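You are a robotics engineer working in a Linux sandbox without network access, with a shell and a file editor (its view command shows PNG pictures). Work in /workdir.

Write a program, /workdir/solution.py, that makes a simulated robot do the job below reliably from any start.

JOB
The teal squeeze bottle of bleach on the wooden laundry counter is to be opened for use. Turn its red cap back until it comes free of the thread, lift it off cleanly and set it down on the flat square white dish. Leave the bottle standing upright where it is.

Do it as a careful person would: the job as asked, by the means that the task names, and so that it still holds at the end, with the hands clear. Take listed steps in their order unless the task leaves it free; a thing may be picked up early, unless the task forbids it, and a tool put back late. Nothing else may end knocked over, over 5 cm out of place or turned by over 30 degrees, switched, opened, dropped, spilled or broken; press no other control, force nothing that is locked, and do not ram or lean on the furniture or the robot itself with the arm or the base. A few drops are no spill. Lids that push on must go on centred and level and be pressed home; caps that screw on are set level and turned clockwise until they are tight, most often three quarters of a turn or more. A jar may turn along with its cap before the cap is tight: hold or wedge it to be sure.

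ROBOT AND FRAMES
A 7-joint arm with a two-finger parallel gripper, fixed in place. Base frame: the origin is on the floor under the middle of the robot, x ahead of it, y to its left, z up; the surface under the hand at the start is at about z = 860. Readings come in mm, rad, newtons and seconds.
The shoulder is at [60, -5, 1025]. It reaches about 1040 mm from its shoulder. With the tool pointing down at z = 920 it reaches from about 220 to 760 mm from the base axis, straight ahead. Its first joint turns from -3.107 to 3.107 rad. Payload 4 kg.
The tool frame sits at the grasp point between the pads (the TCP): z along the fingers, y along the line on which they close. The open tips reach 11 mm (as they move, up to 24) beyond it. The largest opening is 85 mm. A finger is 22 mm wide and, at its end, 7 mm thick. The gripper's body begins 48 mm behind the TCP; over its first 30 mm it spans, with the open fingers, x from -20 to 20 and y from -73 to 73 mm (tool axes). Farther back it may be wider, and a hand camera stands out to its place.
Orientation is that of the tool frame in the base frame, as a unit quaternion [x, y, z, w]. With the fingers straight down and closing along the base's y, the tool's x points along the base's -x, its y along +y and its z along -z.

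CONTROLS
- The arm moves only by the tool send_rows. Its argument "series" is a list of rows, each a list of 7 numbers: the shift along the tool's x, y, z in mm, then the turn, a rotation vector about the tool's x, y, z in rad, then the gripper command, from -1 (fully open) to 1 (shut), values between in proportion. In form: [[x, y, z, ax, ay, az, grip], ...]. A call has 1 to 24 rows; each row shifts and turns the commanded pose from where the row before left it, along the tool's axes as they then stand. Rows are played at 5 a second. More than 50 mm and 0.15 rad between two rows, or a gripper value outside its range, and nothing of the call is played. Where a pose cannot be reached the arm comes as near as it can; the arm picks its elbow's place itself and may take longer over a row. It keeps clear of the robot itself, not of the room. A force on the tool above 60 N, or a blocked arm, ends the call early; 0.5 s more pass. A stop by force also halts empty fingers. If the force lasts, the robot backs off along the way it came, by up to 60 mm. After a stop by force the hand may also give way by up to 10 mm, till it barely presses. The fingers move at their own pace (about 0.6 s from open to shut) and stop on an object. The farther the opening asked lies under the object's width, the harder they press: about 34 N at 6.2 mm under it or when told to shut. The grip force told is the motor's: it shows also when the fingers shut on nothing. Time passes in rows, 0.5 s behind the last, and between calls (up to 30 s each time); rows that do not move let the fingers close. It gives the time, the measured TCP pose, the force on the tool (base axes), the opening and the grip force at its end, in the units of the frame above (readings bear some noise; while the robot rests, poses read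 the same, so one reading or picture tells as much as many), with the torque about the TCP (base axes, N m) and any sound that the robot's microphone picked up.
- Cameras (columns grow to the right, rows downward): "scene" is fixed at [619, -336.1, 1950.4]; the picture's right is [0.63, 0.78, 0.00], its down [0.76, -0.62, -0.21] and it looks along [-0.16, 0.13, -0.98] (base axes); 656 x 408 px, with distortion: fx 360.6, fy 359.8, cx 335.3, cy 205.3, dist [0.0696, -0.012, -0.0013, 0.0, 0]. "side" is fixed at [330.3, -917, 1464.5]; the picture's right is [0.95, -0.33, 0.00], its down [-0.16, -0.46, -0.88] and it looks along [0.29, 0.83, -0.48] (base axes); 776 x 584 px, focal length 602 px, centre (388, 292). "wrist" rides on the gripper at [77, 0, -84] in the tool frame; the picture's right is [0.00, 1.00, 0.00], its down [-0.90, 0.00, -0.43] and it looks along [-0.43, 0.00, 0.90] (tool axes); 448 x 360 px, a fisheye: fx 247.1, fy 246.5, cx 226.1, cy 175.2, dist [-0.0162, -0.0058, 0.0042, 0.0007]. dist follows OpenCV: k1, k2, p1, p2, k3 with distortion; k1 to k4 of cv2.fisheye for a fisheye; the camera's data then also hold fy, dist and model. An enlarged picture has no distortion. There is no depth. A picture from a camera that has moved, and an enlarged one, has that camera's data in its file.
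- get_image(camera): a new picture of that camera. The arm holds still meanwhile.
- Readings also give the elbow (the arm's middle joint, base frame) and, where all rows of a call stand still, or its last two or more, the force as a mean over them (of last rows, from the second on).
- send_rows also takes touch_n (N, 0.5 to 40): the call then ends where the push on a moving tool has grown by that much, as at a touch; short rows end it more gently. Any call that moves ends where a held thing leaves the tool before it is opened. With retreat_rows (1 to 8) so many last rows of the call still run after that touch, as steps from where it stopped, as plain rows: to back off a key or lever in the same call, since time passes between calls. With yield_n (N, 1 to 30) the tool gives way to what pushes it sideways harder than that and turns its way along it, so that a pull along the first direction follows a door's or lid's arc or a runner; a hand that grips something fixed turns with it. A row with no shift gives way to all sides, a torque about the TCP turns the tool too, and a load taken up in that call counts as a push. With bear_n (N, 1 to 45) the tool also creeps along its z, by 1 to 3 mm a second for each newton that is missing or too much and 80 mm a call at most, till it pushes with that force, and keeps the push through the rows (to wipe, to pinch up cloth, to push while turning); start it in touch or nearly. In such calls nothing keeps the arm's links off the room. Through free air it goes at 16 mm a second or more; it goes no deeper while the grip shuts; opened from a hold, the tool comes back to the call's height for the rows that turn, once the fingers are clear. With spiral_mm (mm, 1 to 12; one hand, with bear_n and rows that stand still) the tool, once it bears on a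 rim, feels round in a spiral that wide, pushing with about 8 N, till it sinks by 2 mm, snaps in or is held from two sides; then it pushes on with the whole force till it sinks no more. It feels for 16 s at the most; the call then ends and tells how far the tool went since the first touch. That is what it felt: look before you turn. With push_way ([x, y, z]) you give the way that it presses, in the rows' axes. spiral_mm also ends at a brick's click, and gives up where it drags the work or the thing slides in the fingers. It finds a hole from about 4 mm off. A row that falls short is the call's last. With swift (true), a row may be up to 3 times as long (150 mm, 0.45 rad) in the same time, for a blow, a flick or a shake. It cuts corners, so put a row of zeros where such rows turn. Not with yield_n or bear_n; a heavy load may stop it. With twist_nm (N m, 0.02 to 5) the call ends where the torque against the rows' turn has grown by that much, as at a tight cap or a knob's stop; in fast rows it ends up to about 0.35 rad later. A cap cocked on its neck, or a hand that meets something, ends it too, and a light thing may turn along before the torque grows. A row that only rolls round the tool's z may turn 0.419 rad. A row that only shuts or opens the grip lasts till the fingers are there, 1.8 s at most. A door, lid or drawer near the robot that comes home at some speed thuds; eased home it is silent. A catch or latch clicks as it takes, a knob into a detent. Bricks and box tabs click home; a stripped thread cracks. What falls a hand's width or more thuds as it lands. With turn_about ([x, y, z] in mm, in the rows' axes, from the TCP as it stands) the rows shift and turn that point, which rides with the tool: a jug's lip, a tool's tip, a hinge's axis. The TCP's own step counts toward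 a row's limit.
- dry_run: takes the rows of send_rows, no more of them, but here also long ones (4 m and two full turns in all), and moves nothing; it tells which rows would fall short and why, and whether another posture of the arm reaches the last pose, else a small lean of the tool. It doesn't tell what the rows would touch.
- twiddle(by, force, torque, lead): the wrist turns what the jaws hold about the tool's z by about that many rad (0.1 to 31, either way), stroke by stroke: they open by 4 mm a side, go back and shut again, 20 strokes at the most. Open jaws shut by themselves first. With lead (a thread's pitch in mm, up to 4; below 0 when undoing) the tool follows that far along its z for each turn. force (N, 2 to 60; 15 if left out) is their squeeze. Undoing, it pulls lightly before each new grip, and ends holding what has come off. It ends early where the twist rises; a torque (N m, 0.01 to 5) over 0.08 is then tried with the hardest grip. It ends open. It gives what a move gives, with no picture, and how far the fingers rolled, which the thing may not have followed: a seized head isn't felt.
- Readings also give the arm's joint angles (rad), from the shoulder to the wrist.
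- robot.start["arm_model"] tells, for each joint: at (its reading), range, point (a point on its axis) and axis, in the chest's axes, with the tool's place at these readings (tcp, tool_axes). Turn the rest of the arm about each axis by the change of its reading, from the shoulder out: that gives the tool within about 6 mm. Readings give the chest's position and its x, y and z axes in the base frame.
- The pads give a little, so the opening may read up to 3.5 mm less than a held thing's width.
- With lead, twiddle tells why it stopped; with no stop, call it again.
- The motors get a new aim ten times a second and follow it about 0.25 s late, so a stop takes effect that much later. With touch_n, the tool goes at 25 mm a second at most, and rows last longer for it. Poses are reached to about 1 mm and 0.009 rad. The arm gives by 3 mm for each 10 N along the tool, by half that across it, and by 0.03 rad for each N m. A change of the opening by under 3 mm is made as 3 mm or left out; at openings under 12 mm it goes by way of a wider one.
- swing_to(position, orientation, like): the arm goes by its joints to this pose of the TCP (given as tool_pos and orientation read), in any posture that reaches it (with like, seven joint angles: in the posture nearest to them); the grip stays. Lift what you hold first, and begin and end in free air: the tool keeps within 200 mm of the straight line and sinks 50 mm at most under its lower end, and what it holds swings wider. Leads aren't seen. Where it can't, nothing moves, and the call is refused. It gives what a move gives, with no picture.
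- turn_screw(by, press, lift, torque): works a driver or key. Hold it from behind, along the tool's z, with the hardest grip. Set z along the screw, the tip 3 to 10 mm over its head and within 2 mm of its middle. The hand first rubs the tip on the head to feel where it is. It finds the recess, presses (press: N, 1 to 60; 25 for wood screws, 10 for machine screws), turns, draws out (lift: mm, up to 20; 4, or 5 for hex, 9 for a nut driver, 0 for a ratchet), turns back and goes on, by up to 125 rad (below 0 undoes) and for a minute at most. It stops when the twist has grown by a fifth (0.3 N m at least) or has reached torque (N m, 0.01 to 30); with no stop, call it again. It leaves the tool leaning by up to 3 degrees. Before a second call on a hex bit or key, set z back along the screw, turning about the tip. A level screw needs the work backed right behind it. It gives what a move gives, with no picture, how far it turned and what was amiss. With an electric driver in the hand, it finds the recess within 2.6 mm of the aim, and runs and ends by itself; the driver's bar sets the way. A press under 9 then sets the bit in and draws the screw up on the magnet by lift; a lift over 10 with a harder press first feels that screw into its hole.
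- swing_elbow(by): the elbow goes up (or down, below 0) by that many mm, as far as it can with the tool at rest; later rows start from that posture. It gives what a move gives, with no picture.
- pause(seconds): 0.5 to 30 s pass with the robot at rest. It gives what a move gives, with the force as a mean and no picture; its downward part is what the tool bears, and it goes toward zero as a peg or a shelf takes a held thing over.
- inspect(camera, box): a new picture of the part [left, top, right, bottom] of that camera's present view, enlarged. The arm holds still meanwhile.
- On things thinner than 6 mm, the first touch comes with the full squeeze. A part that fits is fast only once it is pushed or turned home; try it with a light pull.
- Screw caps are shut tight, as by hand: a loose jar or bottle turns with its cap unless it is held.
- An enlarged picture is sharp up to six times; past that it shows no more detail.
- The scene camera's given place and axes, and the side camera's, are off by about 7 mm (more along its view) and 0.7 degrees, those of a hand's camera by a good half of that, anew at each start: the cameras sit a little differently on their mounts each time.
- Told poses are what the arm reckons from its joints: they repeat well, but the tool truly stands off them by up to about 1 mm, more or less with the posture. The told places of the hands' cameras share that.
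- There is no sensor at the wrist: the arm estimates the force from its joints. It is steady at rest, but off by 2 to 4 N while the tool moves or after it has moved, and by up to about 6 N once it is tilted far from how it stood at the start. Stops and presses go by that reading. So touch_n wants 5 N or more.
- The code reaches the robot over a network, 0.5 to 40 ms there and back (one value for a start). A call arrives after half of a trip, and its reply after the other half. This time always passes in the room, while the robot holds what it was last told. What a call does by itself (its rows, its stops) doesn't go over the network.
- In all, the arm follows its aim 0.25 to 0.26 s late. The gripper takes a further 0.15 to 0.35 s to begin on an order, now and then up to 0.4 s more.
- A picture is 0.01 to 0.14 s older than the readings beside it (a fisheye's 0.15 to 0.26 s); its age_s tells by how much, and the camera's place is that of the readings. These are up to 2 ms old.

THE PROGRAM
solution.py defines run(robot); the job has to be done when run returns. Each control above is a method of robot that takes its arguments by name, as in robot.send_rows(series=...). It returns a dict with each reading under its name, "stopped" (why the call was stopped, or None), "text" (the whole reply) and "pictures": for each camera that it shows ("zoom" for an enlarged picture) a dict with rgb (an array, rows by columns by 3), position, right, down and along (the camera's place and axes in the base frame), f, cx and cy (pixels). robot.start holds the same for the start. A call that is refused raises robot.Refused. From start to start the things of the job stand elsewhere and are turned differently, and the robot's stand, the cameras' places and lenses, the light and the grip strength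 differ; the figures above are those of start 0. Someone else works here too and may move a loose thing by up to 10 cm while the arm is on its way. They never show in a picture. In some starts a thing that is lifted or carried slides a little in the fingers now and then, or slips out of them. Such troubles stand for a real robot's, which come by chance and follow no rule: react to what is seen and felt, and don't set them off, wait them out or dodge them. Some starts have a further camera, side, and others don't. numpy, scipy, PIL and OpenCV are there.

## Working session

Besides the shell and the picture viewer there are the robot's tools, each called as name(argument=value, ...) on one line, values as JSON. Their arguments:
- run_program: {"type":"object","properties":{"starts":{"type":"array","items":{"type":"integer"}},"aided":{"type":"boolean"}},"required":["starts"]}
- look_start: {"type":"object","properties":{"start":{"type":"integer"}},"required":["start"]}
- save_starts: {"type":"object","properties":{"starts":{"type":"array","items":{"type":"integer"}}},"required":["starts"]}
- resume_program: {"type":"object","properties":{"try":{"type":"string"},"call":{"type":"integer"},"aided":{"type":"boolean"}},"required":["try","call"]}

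Start 0 reads:
t: 0.0
tool_pos: [359.7, 110.3, 1234.0]
orientation: [0.0, 1.0, 0.0, 0.0]
ft_force: [0.0, 0.0, 0.0]
moment: [0.0, 0.0, 0.0]
width: 85.3
finger_force: 0.1
joint angles: [0.091, 0.059, -0.283, 1.196, 0.017, 1.888, 2.773]
elbow: [83.9, -2.9, 1445.1]
chest position: [0.1, -0.1, 1024.8]
chest axes: [[1.0, 0.0003, 0.0], [-0.0003, 1.0, 0.0], [0.0, 0.0, 1.0]]
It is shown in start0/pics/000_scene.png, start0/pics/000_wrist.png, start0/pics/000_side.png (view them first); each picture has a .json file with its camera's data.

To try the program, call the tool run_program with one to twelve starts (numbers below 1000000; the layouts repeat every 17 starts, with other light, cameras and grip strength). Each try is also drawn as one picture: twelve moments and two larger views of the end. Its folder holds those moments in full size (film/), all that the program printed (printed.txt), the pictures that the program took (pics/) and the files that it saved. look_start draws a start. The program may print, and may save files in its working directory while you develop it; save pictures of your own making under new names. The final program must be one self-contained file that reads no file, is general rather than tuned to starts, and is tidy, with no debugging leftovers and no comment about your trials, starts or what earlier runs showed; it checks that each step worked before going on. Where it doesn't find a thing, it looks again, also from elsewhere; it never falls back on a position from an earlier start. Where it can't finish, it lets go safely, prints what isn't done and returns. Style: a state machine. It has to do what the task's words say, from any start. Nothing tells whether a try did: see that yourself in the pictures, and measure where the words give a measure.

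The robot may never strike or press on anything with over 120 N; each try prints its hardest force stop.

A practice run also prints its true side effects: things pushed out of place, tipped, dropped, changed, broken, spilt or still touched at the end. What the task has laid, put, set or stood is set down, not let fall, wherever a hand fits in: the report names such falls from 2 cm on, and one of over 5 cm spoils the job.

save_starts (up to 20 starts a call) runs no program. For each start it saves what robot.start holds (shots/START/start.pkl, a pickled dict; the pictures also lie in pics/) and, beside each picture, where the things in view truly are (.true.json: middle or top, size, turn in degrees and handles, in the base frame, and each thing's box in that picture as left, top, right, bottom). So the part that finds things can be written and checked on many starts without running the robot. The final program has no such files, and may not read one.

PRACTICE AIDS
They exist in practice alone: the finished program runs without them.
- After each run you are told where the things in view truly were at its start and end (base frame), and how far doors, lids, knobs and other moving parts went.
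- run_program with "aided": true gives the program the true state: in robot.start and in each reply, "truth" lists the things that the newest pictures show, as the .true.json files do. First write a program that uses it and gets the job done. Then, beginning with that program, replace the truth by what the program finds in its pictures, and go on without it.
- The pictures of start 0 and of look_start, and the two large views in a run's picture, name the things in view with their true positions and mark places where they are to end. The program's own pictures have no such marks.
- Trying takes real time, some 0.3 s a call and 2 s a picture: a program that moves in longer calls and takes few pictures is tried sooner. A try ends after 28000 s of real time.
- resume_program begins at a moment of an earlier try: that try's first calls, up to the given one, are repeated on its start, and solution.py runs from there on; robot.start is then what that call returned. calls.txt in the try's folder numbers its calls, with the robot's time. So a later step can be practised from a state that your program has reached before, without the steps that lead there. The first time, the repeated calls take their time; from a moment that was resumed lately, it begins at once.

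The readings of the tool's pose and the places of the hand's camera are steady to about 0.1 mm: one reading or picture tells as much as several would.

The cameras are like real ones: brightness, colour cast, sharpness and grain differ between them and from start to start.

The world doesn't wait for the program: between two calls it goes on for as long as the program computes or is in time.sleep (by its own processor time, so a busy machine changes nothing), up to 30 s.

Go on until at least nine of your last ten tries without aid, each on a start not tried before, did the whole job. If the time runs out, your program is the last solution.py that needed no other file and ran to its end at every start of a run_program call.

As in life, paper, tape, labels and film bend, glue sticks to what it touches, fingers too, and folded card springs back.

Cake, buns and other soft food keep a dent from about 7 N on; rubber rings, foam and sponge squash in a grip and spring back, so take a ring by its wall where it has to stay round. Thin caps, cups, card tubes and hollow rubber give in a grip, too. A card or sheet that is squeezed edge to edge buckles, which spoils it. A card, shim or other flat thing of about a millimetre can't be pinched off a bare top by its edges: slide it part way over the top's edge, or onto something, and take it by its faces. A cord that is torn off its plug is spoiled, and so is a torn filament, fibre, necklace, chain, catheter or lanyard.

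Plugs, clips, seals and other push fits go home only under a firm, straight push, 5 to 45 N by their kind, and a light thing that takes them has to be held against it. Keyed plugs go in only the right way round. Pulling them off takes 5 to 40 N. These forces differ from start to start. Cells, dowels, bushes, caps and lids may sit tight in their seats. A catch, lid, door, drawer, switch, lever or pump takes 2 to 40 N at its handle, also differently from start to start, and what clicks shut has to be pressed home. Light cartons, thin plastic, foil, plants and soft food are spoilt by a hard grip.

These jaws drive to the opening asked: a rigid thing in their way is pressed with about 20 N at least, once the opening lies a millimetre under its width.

```bash
cd /workdir; ls -laR . | head -50; for f in start0/pics/*.json; do echo $f; cat $f; echo; done; python3 -V; nproc; free -g
```

```text
.:
total 16
drwxr-xr-x  4 agent agent 4096 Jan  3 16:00 .
drwxr-xr-x 22 root  root  4096 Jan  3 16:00 ..
drwxr-xr-x  2 agent agent 4096 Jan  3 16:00 pics
drwxr-xr-x  3 agent agent 4096 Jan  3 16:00 start0

./pics:
total 8
drwxr-xr-x 2 agent agent 4096 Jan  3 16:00 .
drwxr-xr-x 4 agent agent 4096 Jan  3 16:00 ..

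./start0:
total 12
drwxr-xr-x 3 agent agent 4096 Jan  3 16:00 .
drwxr-xr-x 4 agent agent 4096 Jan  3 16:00 ..
drwxr-xr-x 2 agent agent 4096 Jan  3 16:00 pics

./start0/pics:
total 1280
drwxr-xr-x 2 agent agent   4096 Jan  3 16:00 .
drwxr-xr-x 3 agent agent   4096 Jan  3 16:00 ..
-rw-r--r-- 1 agent agent    271 Jan  1  1970 000_scene.json
-rw-r--r-- 1 agent agent 390241 Jan  1  1970 000_scene.png
-rw-r--r-- 1 agent agent    196 Jan  1  1970 000_side.json
-rw-r--r-- 1 agent agent 678517 Jan  1  1970 000_side.png
-rw-r--r-- 1 agent agent    271 Jan  1  1970 000_wrist.json
-rw-r--r-- 1 agent agent 213972 Jan  1  1970 000_wrist.png
start0/pics/000_scene.json
{"position": [619.0, -336.1, 1950.4], "right": [0.6299, 0.7767, 0.0], "down": [0.7601, -0.6164, -0.2056], "along": [-0.1597, 0.1295, -0.9786], "f": 360.6, "cx": 335.3, "cy": 205.3, "fy": 359.8, "dist": [0.0696, -0.012, -0.0013, 0.0, 0], "model": "radial", "age_s": 0.027}
start0/pics/000_side.json
{"position": [330.3, -917.0, 1464.5], "right": [0.9451, -0.3269, 0.0], "down": [-0.1581, -0.4571, -0.8752], "along": [0.2861, 0.8271, -0.4837], "f": 602.1, "cx": 388.0, "cy": 292.0, "age_s": 0.05}
start0/pics/000_wrist.json
{"position": [281.7, 108.6, 1319.6], "right": [-0.0002, 1.0, 0.0004], "down": [0.9023, -0.0001, 0.4311], "along": [0.4311, 0.0005, -0.9023], "f": 247.1, "cx": 226.1, "cy": 175.2, "fy": 246.5, "dist": [-0.0162, -0.0058, 0.0042, 0.0007], "model": "fisheye", "age_s": 0.233}
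Python 3.13.15
2
               total        used        free      shared  buff/cache   available
Mem:               3           0           3           0           0           3
Swap:              0           0           0
```

View /workdir/start0/pics/000_scene.png

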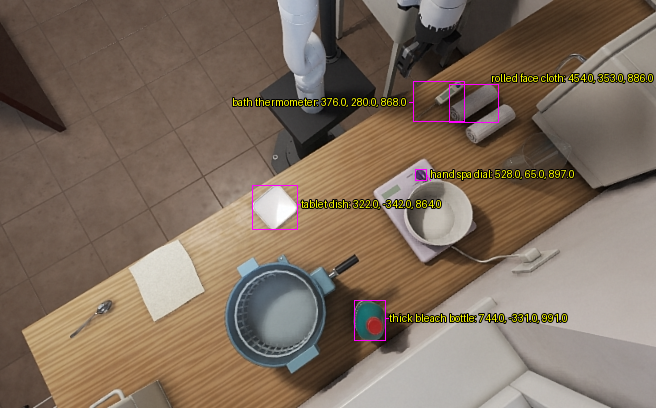

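View /workdir/start0/pics/000_wrist.png

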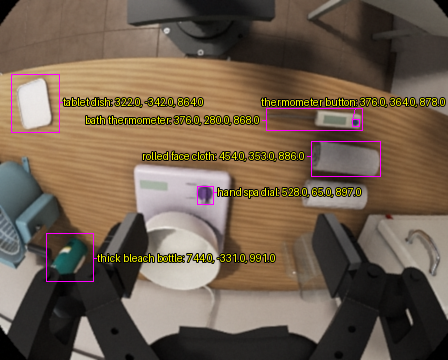

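View /workdir/start0/pics/000_side.png

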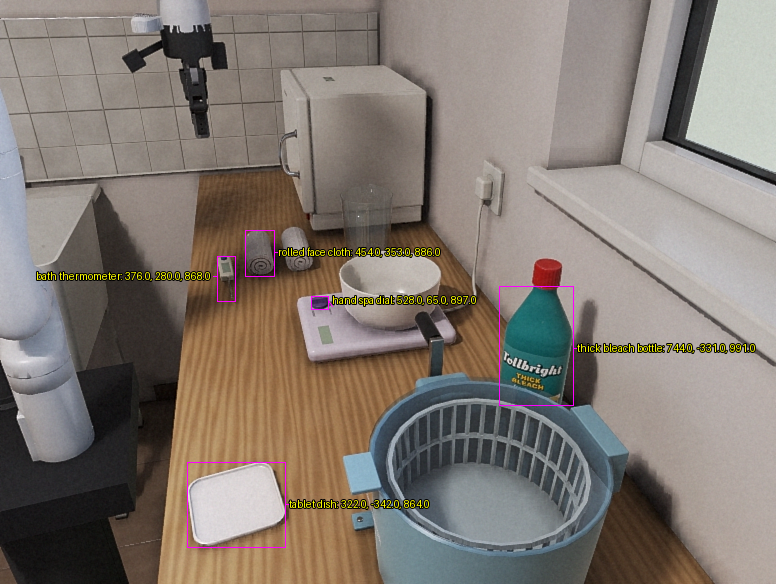

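save_starts(starts=[0,1,2,3,4,5,6,7,8,9,10,11,12,13,14,15,16])

```text
shots/0: start.pkl, pics/000_scene.true.json, pics/000_wrist.true.json, pics/000_side.true.json
shots/1: start.pkl, pics/000_scene.true.json, pics/000_wrist.true.json, pics/000_side.true.json
shots/2: start.pkl, pics/000_scene.true.json, pics/000_wrist.true.json, pics/000_side.true.json
shots/3: start.pkl, pics/000_scene.true.json, pics/000_wrist.true.json, pics/000_side.true.json
shots/4: start.pkl, pics/000_scene.true.json, pics/000_wrist.true.json, pics/000_side.true.json
shots/5: start.pkl, pics/000_scene.true.json, pics/000_wrist.true.json, pics/000_side.true.json
shots/6: start.pkl, pics/000_scene.true.json, pics/000_wrist.true.json, pics/000_side.true.json
shots/7: start.pkl, pics/000_scene.true.json, pics/000_wrist.true.json, pics/000_side.true.json
shots/8: start.pkl, pics/000_scene.true.json, pics/000_wrist.true.json, pics/000_side.true.json
shots/9: start.pkl, pics/000_scene.true.json, pics/000_wrist.true.json, pics/000_side.true.json
shots/10: start.pkl, pics/000_scene.true.json, pics/000_wrist.true.json, pics/000_side.true.json
shots/11: start.pkl, pics/000_scene.true.json, pics/000_wrist.true.json, pics/000_side.true.json
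shots/12: start.pkl, pics/000_scene.true.json, pics/000_wrist.true.json, pics/000_side.true.json
shots/13: start.pkl, pics/000_scene.true.json, pics/000_wrist.true.json, pics/000_side.true.json
shots/14: start.pkl, pics/000_scene.true.json, pics/000_wrist.true.json, pics/000_side.true.json
shots/15: start.pkl, pics/000_scene.true.json, pics/000_wrist.true.json, pics/000_side.true.json
shots/16: start.pkl, pics/000_scene.true.json, pics/000_wrist.true.json, pics/000_side.true.json
```

```bash
cd /workdir; ls -R shots/0 shots/1; cat shots/0/pics/000_scene.true.json; echo; python3 -c "
import pickle
d=pickle.load(open('shots/0/start.pkl','rb'))
for k,v in d.items():
    if k=='pictures':
        for c,p in v.items():
            print(c,{a:(b if a!='rgb' else b.shape) for a,b in p.items()})
    else: print(k,v)
"
```

```text
shots/0:
pics
start.pkl

shots/0/pics:
000_scene.json
000_scene.png
000_scene.true.json
000_side.json
000_side.png
000_side.true.json
000_wrist.json
000_wrist.png
000_wrist.true.json

shots/1:
pics
start.pkl

shots/1/pics:
000_scene.json
000_scene.png
000_scene.true.json
000_side.json
000_side.png
000_side.true.json
000_wrist.json
000_wrist.png
000_wrist.true.json
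{"time_s": 0.0, "things": [{"name": "thick bleach bottle", "centre": [744.0, -331.0, 991.0], "size": [88.0, 70.0, 263.0], "yaw": -45.0, "tilt": 0, "foot_top_z": [860.0, 1123.0], "box": [354, 300, 385, 340]}, {"name": "tablet dish", "centre": [322.0, -342.0, 864.0], "size": [110.0, 110.0, 8.0], "yaw": 3.0, "tilt": 0, "foot_top_z": [860.0, 868.0], "box": [252, 185, 297, 229]}, {"name": "hand spa dial", "centre": [528.0, 65.0, 897.0], "handles": [[528.0, 65.0, 903.0]], "moves": "turns", "axis": [0.0, 0.0, -1.0], "pivot": [528.0, 65.0, 890.0], "now": 0.0, "shut_open": [0.0, 120.0], "box": [415, 169, 426, 180]}, {"name": "bath thermometer", "centre": [376.0, 280.0, 868.0], "size": [200.0, 30.0, 16.0], "yaw": -90.0, "tilt": 0, "foot_top_z": [860.0, 876.0], "box": [413, 81, 464, 121]}, {"name": "rolled face cloth", "centre": [454.0, 353.0, 886.0], "corners": [[435.0, 424.0, 887.0], [423.0, 286.0, 886.0], [472.0, 280.0, 884.0], [486.0, 422.0, 890.0]], "top_z": 911.0, "box": [449, 84, 498, 122]}, {"name": "thermometer button", "centre": [376.0, 364.0, 878.0], "handles": [[376.0, 364.0, 881.0]], "moves": "slides", "axis": [0.0, 0.0, -1.0], "now": -0.0, "shut_open": [0.0, 3.0]}]}
stopped None
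text t: 0.0
tool_pos: [359.7, 110.3, 1234.0]
orientation: [0.0, 1.0, 0.0, 0.0]
ft_force: [0.0, 0.0, 0.0]
moment: [0.0, 0.0, 0.0]
width: 85.3
finger_force: 0.1
joint angles: [0.091, 0.059, -0.283, 1.196, 0.017, 1.888, 2.773]
elbow: [83.9, -2.9, 1445.1]
chest position: [0.1, -0.1, 1024.8]
chest axes: [[1.0, 0.0003, 0.0], [-0.0003, 1.0, 0.0], [0.0, 0.0, 1.0]]
t 0.0
tool_pos [359.7, 110.3, 1234.0]
orientation [0.0, 1.0, 0.0, 0.0]
ft_force [0.0, 0.0, 0.0]
moment [0.0, 0.0, 0.0]
width 85.3
finger_force 0.1
joint angles [0.091, 0.059, -0.283, 1.196, 0.017, 1.888, 2.773]
elbow [83.9, -2.9, 1445.1]
chest position [0.1, -0.1, 1024.8]
chest axes [[1.0, 0.0003, 0.0], [-0.0003, 1.0, 0.0], [0.0, 0.0, 1.0]]
scene {'position': array([ 619. , -336.1, 1950.4]), 'right': array([0.6299, 0.7767, 0.    ]), 'down': array([ 0.7601, -0.6164, -0.2056]), 'along': array([-0.1597,  0.1295, -0.9786]), 'f': 360.6, 'cx': 335.3, 'cy': 205.3, 'fy': 359.8, 'dist': array([ 0.0696, -0.012 , -0.0013,  0.    ,  0.    ]), 'model': 'radial', 'age_s': 0.027, 'rgb': (408, 656, 3)}
wrist {'position': array([ 281.7,  108.6, 1319.6]), 'right': array([-2.e-04,  1.e+00,  4.e-04]), 'down': array([ 9.023e-01, -1.000e-04,  4.311e-01]), 'along': array([ 4.311e-01,  5.000e-04, -9.023e-01]), 'f': 247.1, 'cx': 226.1, 'cy': 175.2, 'fy': 246.5, 'dist': array([-0.0162, -0.0058,  0.0042,  0.0007]), 'model': 'fisheye', 'age_s': 0.233, 'rgb': (360, 448, 3)}
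side {'position': array([ 330.3, -917. , 1464.5]), 'right': array([ 0.9451, -0.3269,  0.    ]), 'down': array([-0.1581, -0.4571, -0.8752]), 'along': array([ 0.2861,  0.8271, -0.4837]), 'f': 602.1, 'cx': 388.0, 'cy': 292.0, 'age_s': 0.05, 'rgb': (584, 776, 3)}
arm_model {'at': [0.09093, 0.05917, -0.28327, 1.1952, 0.01763, 1.88862, 2.7735], 'range': [[-3.05433, 3.05433], [-2.19911, 2.19911], [-3.05433, 3.05433], [0.03491, 2.53073], [-3.05433, 3.05433], [-2.04204, 2.04204], [-3.05433, 3.05433]], 'point': [[60.0, 0.0, -128.4], [60.5, -5.4, 0.0], [73.5, -10.6, 210.0], [83.6, -3.5, 420.1], [265.9, 73.7, 485.5], [359.7, 110.1, 518.7], [359.7, 110.3, 351.3]], 'axis': [[0.0, 0.0, 1.0], [-0.0909, 0.9959, 0.0], [-0.059, -0.0054, -0.9982], [-0.3651, 0.9308, 0.0166], [-0.886, -0.3419, -0.3133], [-0.36, 0.933, -0.0002], [-0.0007, -0.0001, 1.0]], 'slides': [False, False, False, False, False, False, False], 'tcp': [359.8, 110.3, 209.2], 'tool_axes': [[-1.0, -0.0002, -0.0007], [-0.0002, 1.0, 0.0001], [0.0007, 0.0001, -1.0]]}
```

```bash
cd /workdir; python3 -c "
import pickle,json,numpy as np
from PIL import Image
for s in range(17):
    d=pickle.load(open(f'shots/{s}/start.pkl','rb'))
    T={}
    for c in ['scene','wrist','side']:
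        for t in json.load(open(f'shots/{s}/pics/000_{c}.true.json'))['things']: T[t['name']]=t
    b=T.get('thick bleach bottle');di=T.get('tablet dish')
    print(s,d['tool_pos'],d['orientation'],list(d['pictures']),d['chest position'],d['arm_model']['point'][1])
    print('   B',b and (b['centre'],b['size'],b['yaw'],b['foot_top_z']),' D',di and (di['centre'],di['size'],di['yaw'],di['foot_top_z']))
    print('   ',[n for n in T])
for c in ['scene','side','wrist']:
    ims=[Image.fromarray(pickle.load(open(f'shots/{s}/start.pkl','rb'))['pictures'][c]['rgb']) for s in range(17)]
    print([i.size for i in ims])
    w,h=ims[0].size
    for k in range(3):
        M=Image.new('RGB',(w*3,h*2))
        for i,im in enumerate(ims[k*6:k*6+6]): M.paste(im,((i%3)*w,(i//3)*h))
        M.save(f'pics/m_{c}_{k}.png')
"
```

```text
0 [359.7, 110.3, 1234.0] [0.0, 1.0, 0.0, 0.0] ['scene', 'wrist', 'side'] [0.1, -0.1, 1024.8] [60.5, -5.4, 0.0]
   B ([744.0, -331.0, 991.0], [88.0, 70.0, 263.0], -45.0, [860.0, 1123.0])  D ([322.0, -342.0, 864.0], [110.0, 110.0, 8.0], 3.0, [860.0, 868.0])
    ['thick bleach bottle', 'tablet dish', 'hand spa dial', 'bath thermometer', 'rolled face cloth', 'thermometer button']
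1 [392.9, 239.7, 1234.1] [0.001, 1.0, 0.001, 0.001] ['scene', 'wrist', 'side'] [0.1, -0.1, 1024.8] [63.2, -4.3, 0.0]
   B ([626.0, 413.0, 991.0], [88.0, 70.0, 263.0], 60.0, [860.0, 1123.0])  D ([474.0, 170.0, 864.0], [110.0, 110.0, 8.0], -10.0, [860.0, 868.0])
    ['thick bleach bottle', 'tablet dish', 'lid', 'spin dryer crank', 'hand spa dial', 'hand spa']
2 [217.8, -306.7, 1234.1] [0.0, 1.0, 0.0, 0.001] ['scene', 'wrist', 'side'] [-0.1, -0.1, 1024.8] [55.7, -3.3, 0.0]
   B ([392.0, -769.0, 991.0], [88.0, 70.0, 263.0], 59.0, [860.0, 1123.0])  D ([75.0, -543.0, 864.0], [110.0, 110.0, 8.0], -19.0, [860.0, 868.0])
    ['thick bleach bottle', 'tablet dish', 'spin dryer crank', 'hand spa dial']
3 [372.3, -54.4, 1234.3] [-0.001, 1.0, 0.0, 0.0] ['scene', 'wrist', 'side'] [0.0, 0.0, 1024.7] [62.3, -4.8, 0.0]
   B ([841.0, 290.0, 991.0], [88.0, 70.0, 263.0], -69.0, [860.0, 1123.0])  D ([601.0, 109.0, 864.0], [110.0, 110.0, 8.0], 83.0, [860.0, 868.0])
    ['thick bleach bottle', 'tablet dish']
4 [372.0, -56.1, 1234.1] [-0.001, 1.0, 0.001, 0.0] ['scene', 'wrist', 'side'] [-0.0, 0.0, 1024.7] [61.7, -5.1, 0.0]
   B ([732.0, 341.0, 991.0], [88.0, 70.0, 263.0], 74.0, [860.0, 1123.0])  D ([525.0, 58.0, 864.0], [110.0, 110.0, 8.0], -116.0, [860.0, 868.0])
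    ['thick bleach bottle', 'tablet dish']
5 [399.9, 226.1, 1233.8] [-0.001, 1.0, 0.0, 0.0] ['scene', 'wrist', 'side'] [0.2, -0.0, 1024.7] [62.5, -4.7, 0.0]
   B ([524.0, -137.0, 991.0], [88.0, 70.0, 263.0], 99.0, [860.0, 1123.0])  D ([410.0, -297.0, 864.0], [110.0, 110.0, 8.0], 93.0, [860.0, 868.0])
    ['thick bleach bottle', 'tablet dish', 'hand spa dial', 'bath thermometer', 'rolled face cloth', 'thermometer button', 'lid']
6 [368.4, 75.1, 1256.3] [0.0, 1.0, 0.0, 0.0] ['scene', 'wrist', 'side'] [-0.1, -0.1, 1024.8] [64.2, 3.4, 0.0]
   B ([521.0, 177.0, 991.0], [88.0, 70.0, 263.0], 91.0, [860.0, 1123.0])  D ([316.0, 228.0, 864.0], [110.0, 110.0, 8.0], -146.0, [860.0, 868.0])
    ['thick bleach bottle', 'tablet dish', 'lid', 'spin dryer crank']
7 [142.6, 347.9, 1234.2] [0.0, 1.0, 0.0, 0.0] ['scene', 'wrist', 'side'] [-0.1, -0.2, 1024.9] [65.3, -1.1, 0.0]
   B ([577.0, 374.0, 991.0], [88.0, 70.0, 263.0], -127.0, [860.0, 1123.0])  D ([234.0, 300.0, 864.0], [110.0, 110.0, 8.0], -86.0, [860.0, 868.0])
    ['thick bleach bottle', 'tablet dish', 'hand spa dial', 'bath thermometer', 'thermometer button', 'rolled face cloth']
8 [188.4, 325.3, 1233.8] [0.0, 1.0, 0.0, 0.0] ['scene', 'wrist', 'side'] [-0.1, -0.1, 1024.9] [65.1, -1.6, 0.0]
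   B ([662.0, 431.0, 991.0], [88.0, 70.0, 263.0], 99.0, [860.0, 1123.0])  D ([425.0, 114.0, 864.0], [110.0, 110.0, 8.0], 28.0, [860.0, 868.0])
    ['thick bleach bottle', 'tablet dish', 'hand spa dial', 'bath thermometer', 'rolled face cloth', 'thermometer button']
9 [354.6, 124.2, 1233.5] [0.001, 1.0, 0.001, -0.001] ['scene', 'wrist', 'side'] [-0.1, 0.1, 1024.9] [60.4, -5.4, 0.0]
   B ([655.0, 453.0, 991.0], [88.0, 70.0, 263.0], 65.0, [860.0, 1123.0])  D ([491.0, 28.0, 864.0], [110.0, 110.0, 8.0], -18.0, [860.0, 868.0])
    ['thick bleach bottle', 'tablet dish', 'spin dryer crank']
10 [299.7, 227.6, 1234.5] [0.001, 1.0, 0.0, 0.001] ['scene', 'wrist', 'side'] [-0.1, -0.1, 1024.8] [63.7, -3.9, 0.0]
   B ([318.0, 382.0, 991.0], [88.0, 70.0, 263.0], -56.0, [860.0, 1123.0])  D ([79.0, 340.0, 864.0], [110.0, 110.0, 8.0], -51.0, [860.0, 868.0])
    ['thick bleach bottle', 'tablet dish', 'lid', 'spin dryer crank']
11 [232.6, 295.7, 1256.1] [0.001, 1.0, 0.0, 0.001] ['scene', 'wrist', 'side'] [0.0, -0.1, 1024.7] [64.7, -2.6, 0.0]
   B ([428.0, 304.0, 991.0], [88.0, 70.0, 263.0], 148.0, [860.0, 1123.0])  D ([269.0, 328.0, 864.0], [110.0, 110.0, 8.0], -72.0, [860.0, 868.0])
    ['thick bleach bottle', 'tablet dish', 'lid', 'hand spa dial']
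12 [376.2, -8.3, 1234.3] [0.0, 1.0, 0.001, 0.001] ['scene', 'wrist', 'side'] [-0.0, -0.0, 1024.7] [65.0, 1.8, 0.0]
   B ([748.0, 297.0, 991.0], [88.0, 70.0, 263.0], -112.0, [860.0, 1123.0])  D ([474.0, 59.0, 864.0], [110.0, 110.0, 8.0], -124.0, [860.0, 868.0])
    ['thick bleach bottle', 'tablet dish', 'spin dryer crank', 'spin dryer lid']
13 [155.2, -342.8, 1234.5] [-0.001, 1.0, -0.001, 0.0] ['scene', 'wrist', 'side'] [-0.2, -0.1, 1024.6] [55.4, -2.9, 0.0]
   B ([570.0, -445.0, 991.0], [88.0, 70.0, 263.0], -126.0, [860.0, 1123.0])  D ([378.0, -195.0, 864.0], [110.0, 110.0, 8.0], 52.0, [860.0, 868.0])
    ['thick bleach bottle', 'tablet dish', 'spin dryer lid', 'spin dryer crank', 'spin dryer basket', 'lid']
14 [367.5, -79.2, 1269.6] [0.001, 1.0, -0.001, 0.001] ['scene', 'wrist', 'side'] [0.1, -0.1, 1025.0] [62.3, -4.9, 0.0]
   B ([460.0, 302.0, 991.0], [88.0, 70.0, 263.0], -119.0, [860.0, 1123.0])  D ([501.0, 68.0, 864.0], [110.0, 110.0, 8.0], -124.0, [860.0, 868.0])
    ['thick bleach bottle', 'tablet dish', 'lid']
15 [376.4, -3.4, 1233.9] [0.001, 1.0, 0.0, 0.0] ['scene', 'wrist', 'side'] [-0.1, 0.2, 1024.9] [65.0, 1.9, 0.0]
   B ([484.0, 282.0, 991.0], [88.0, 70.0, 263.0], 129.0, [860.0, 1123.0])  D ([506.0, 117.0, 864.0], [110.0, 110.0, 8.0], 125.0, [860.0, 868.0])
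    ['thick bleach bottle', 'tablet dish', 'lid', 'spin dryer crank']
16 [369.8, 70.4, 1233.8] [0.0, 1.0, 0.001, 0.0] ['scene', 'wrist', 'side'] [0.1, -0.1, 1024.9] [64.5, 3.0, 0.0]
   B ([381.0, 222.0, 991.0], [88.0, 70.0, 263.0], 46.0, [860.0, 1123.0])  D ([569.0, 30.0, 864.0], [110.0, 110.0, 8.0], 138.0, [860.0, 868.0])
    ['thick bleach bottle', 'tablet dish', 'lid', 'spin dryer crank']
[(656, 408), (656, 408), (656, 408), (656, 408), (656, 408), (656, 408), (656, 408), (656, 408), (656, 408), (656, 408), (656, 408), (656, 408), (656, 408), (656, 408), (656, 408), (656, 408), (656, 408)]
[(776, 584), (776, 584), (776, 584), (776, 584), (776, 584), (776, 584), (776, 584), (776, 584), (776, 584), (776, 584), (776, 584), (776, 584), (776, 584), (776, 584), (776, 584), (776, 584), (776, 584)]
[(448, 360), (448, 360), (448, 360), (448, 360), (448, 360), (448, 360), (448, 360), (448, 360), (448, 360), (448, 360), (448, 360), (448, 360), (448, 360), (448, 360), (448, 360), (448, 360), (448, 360)]
```

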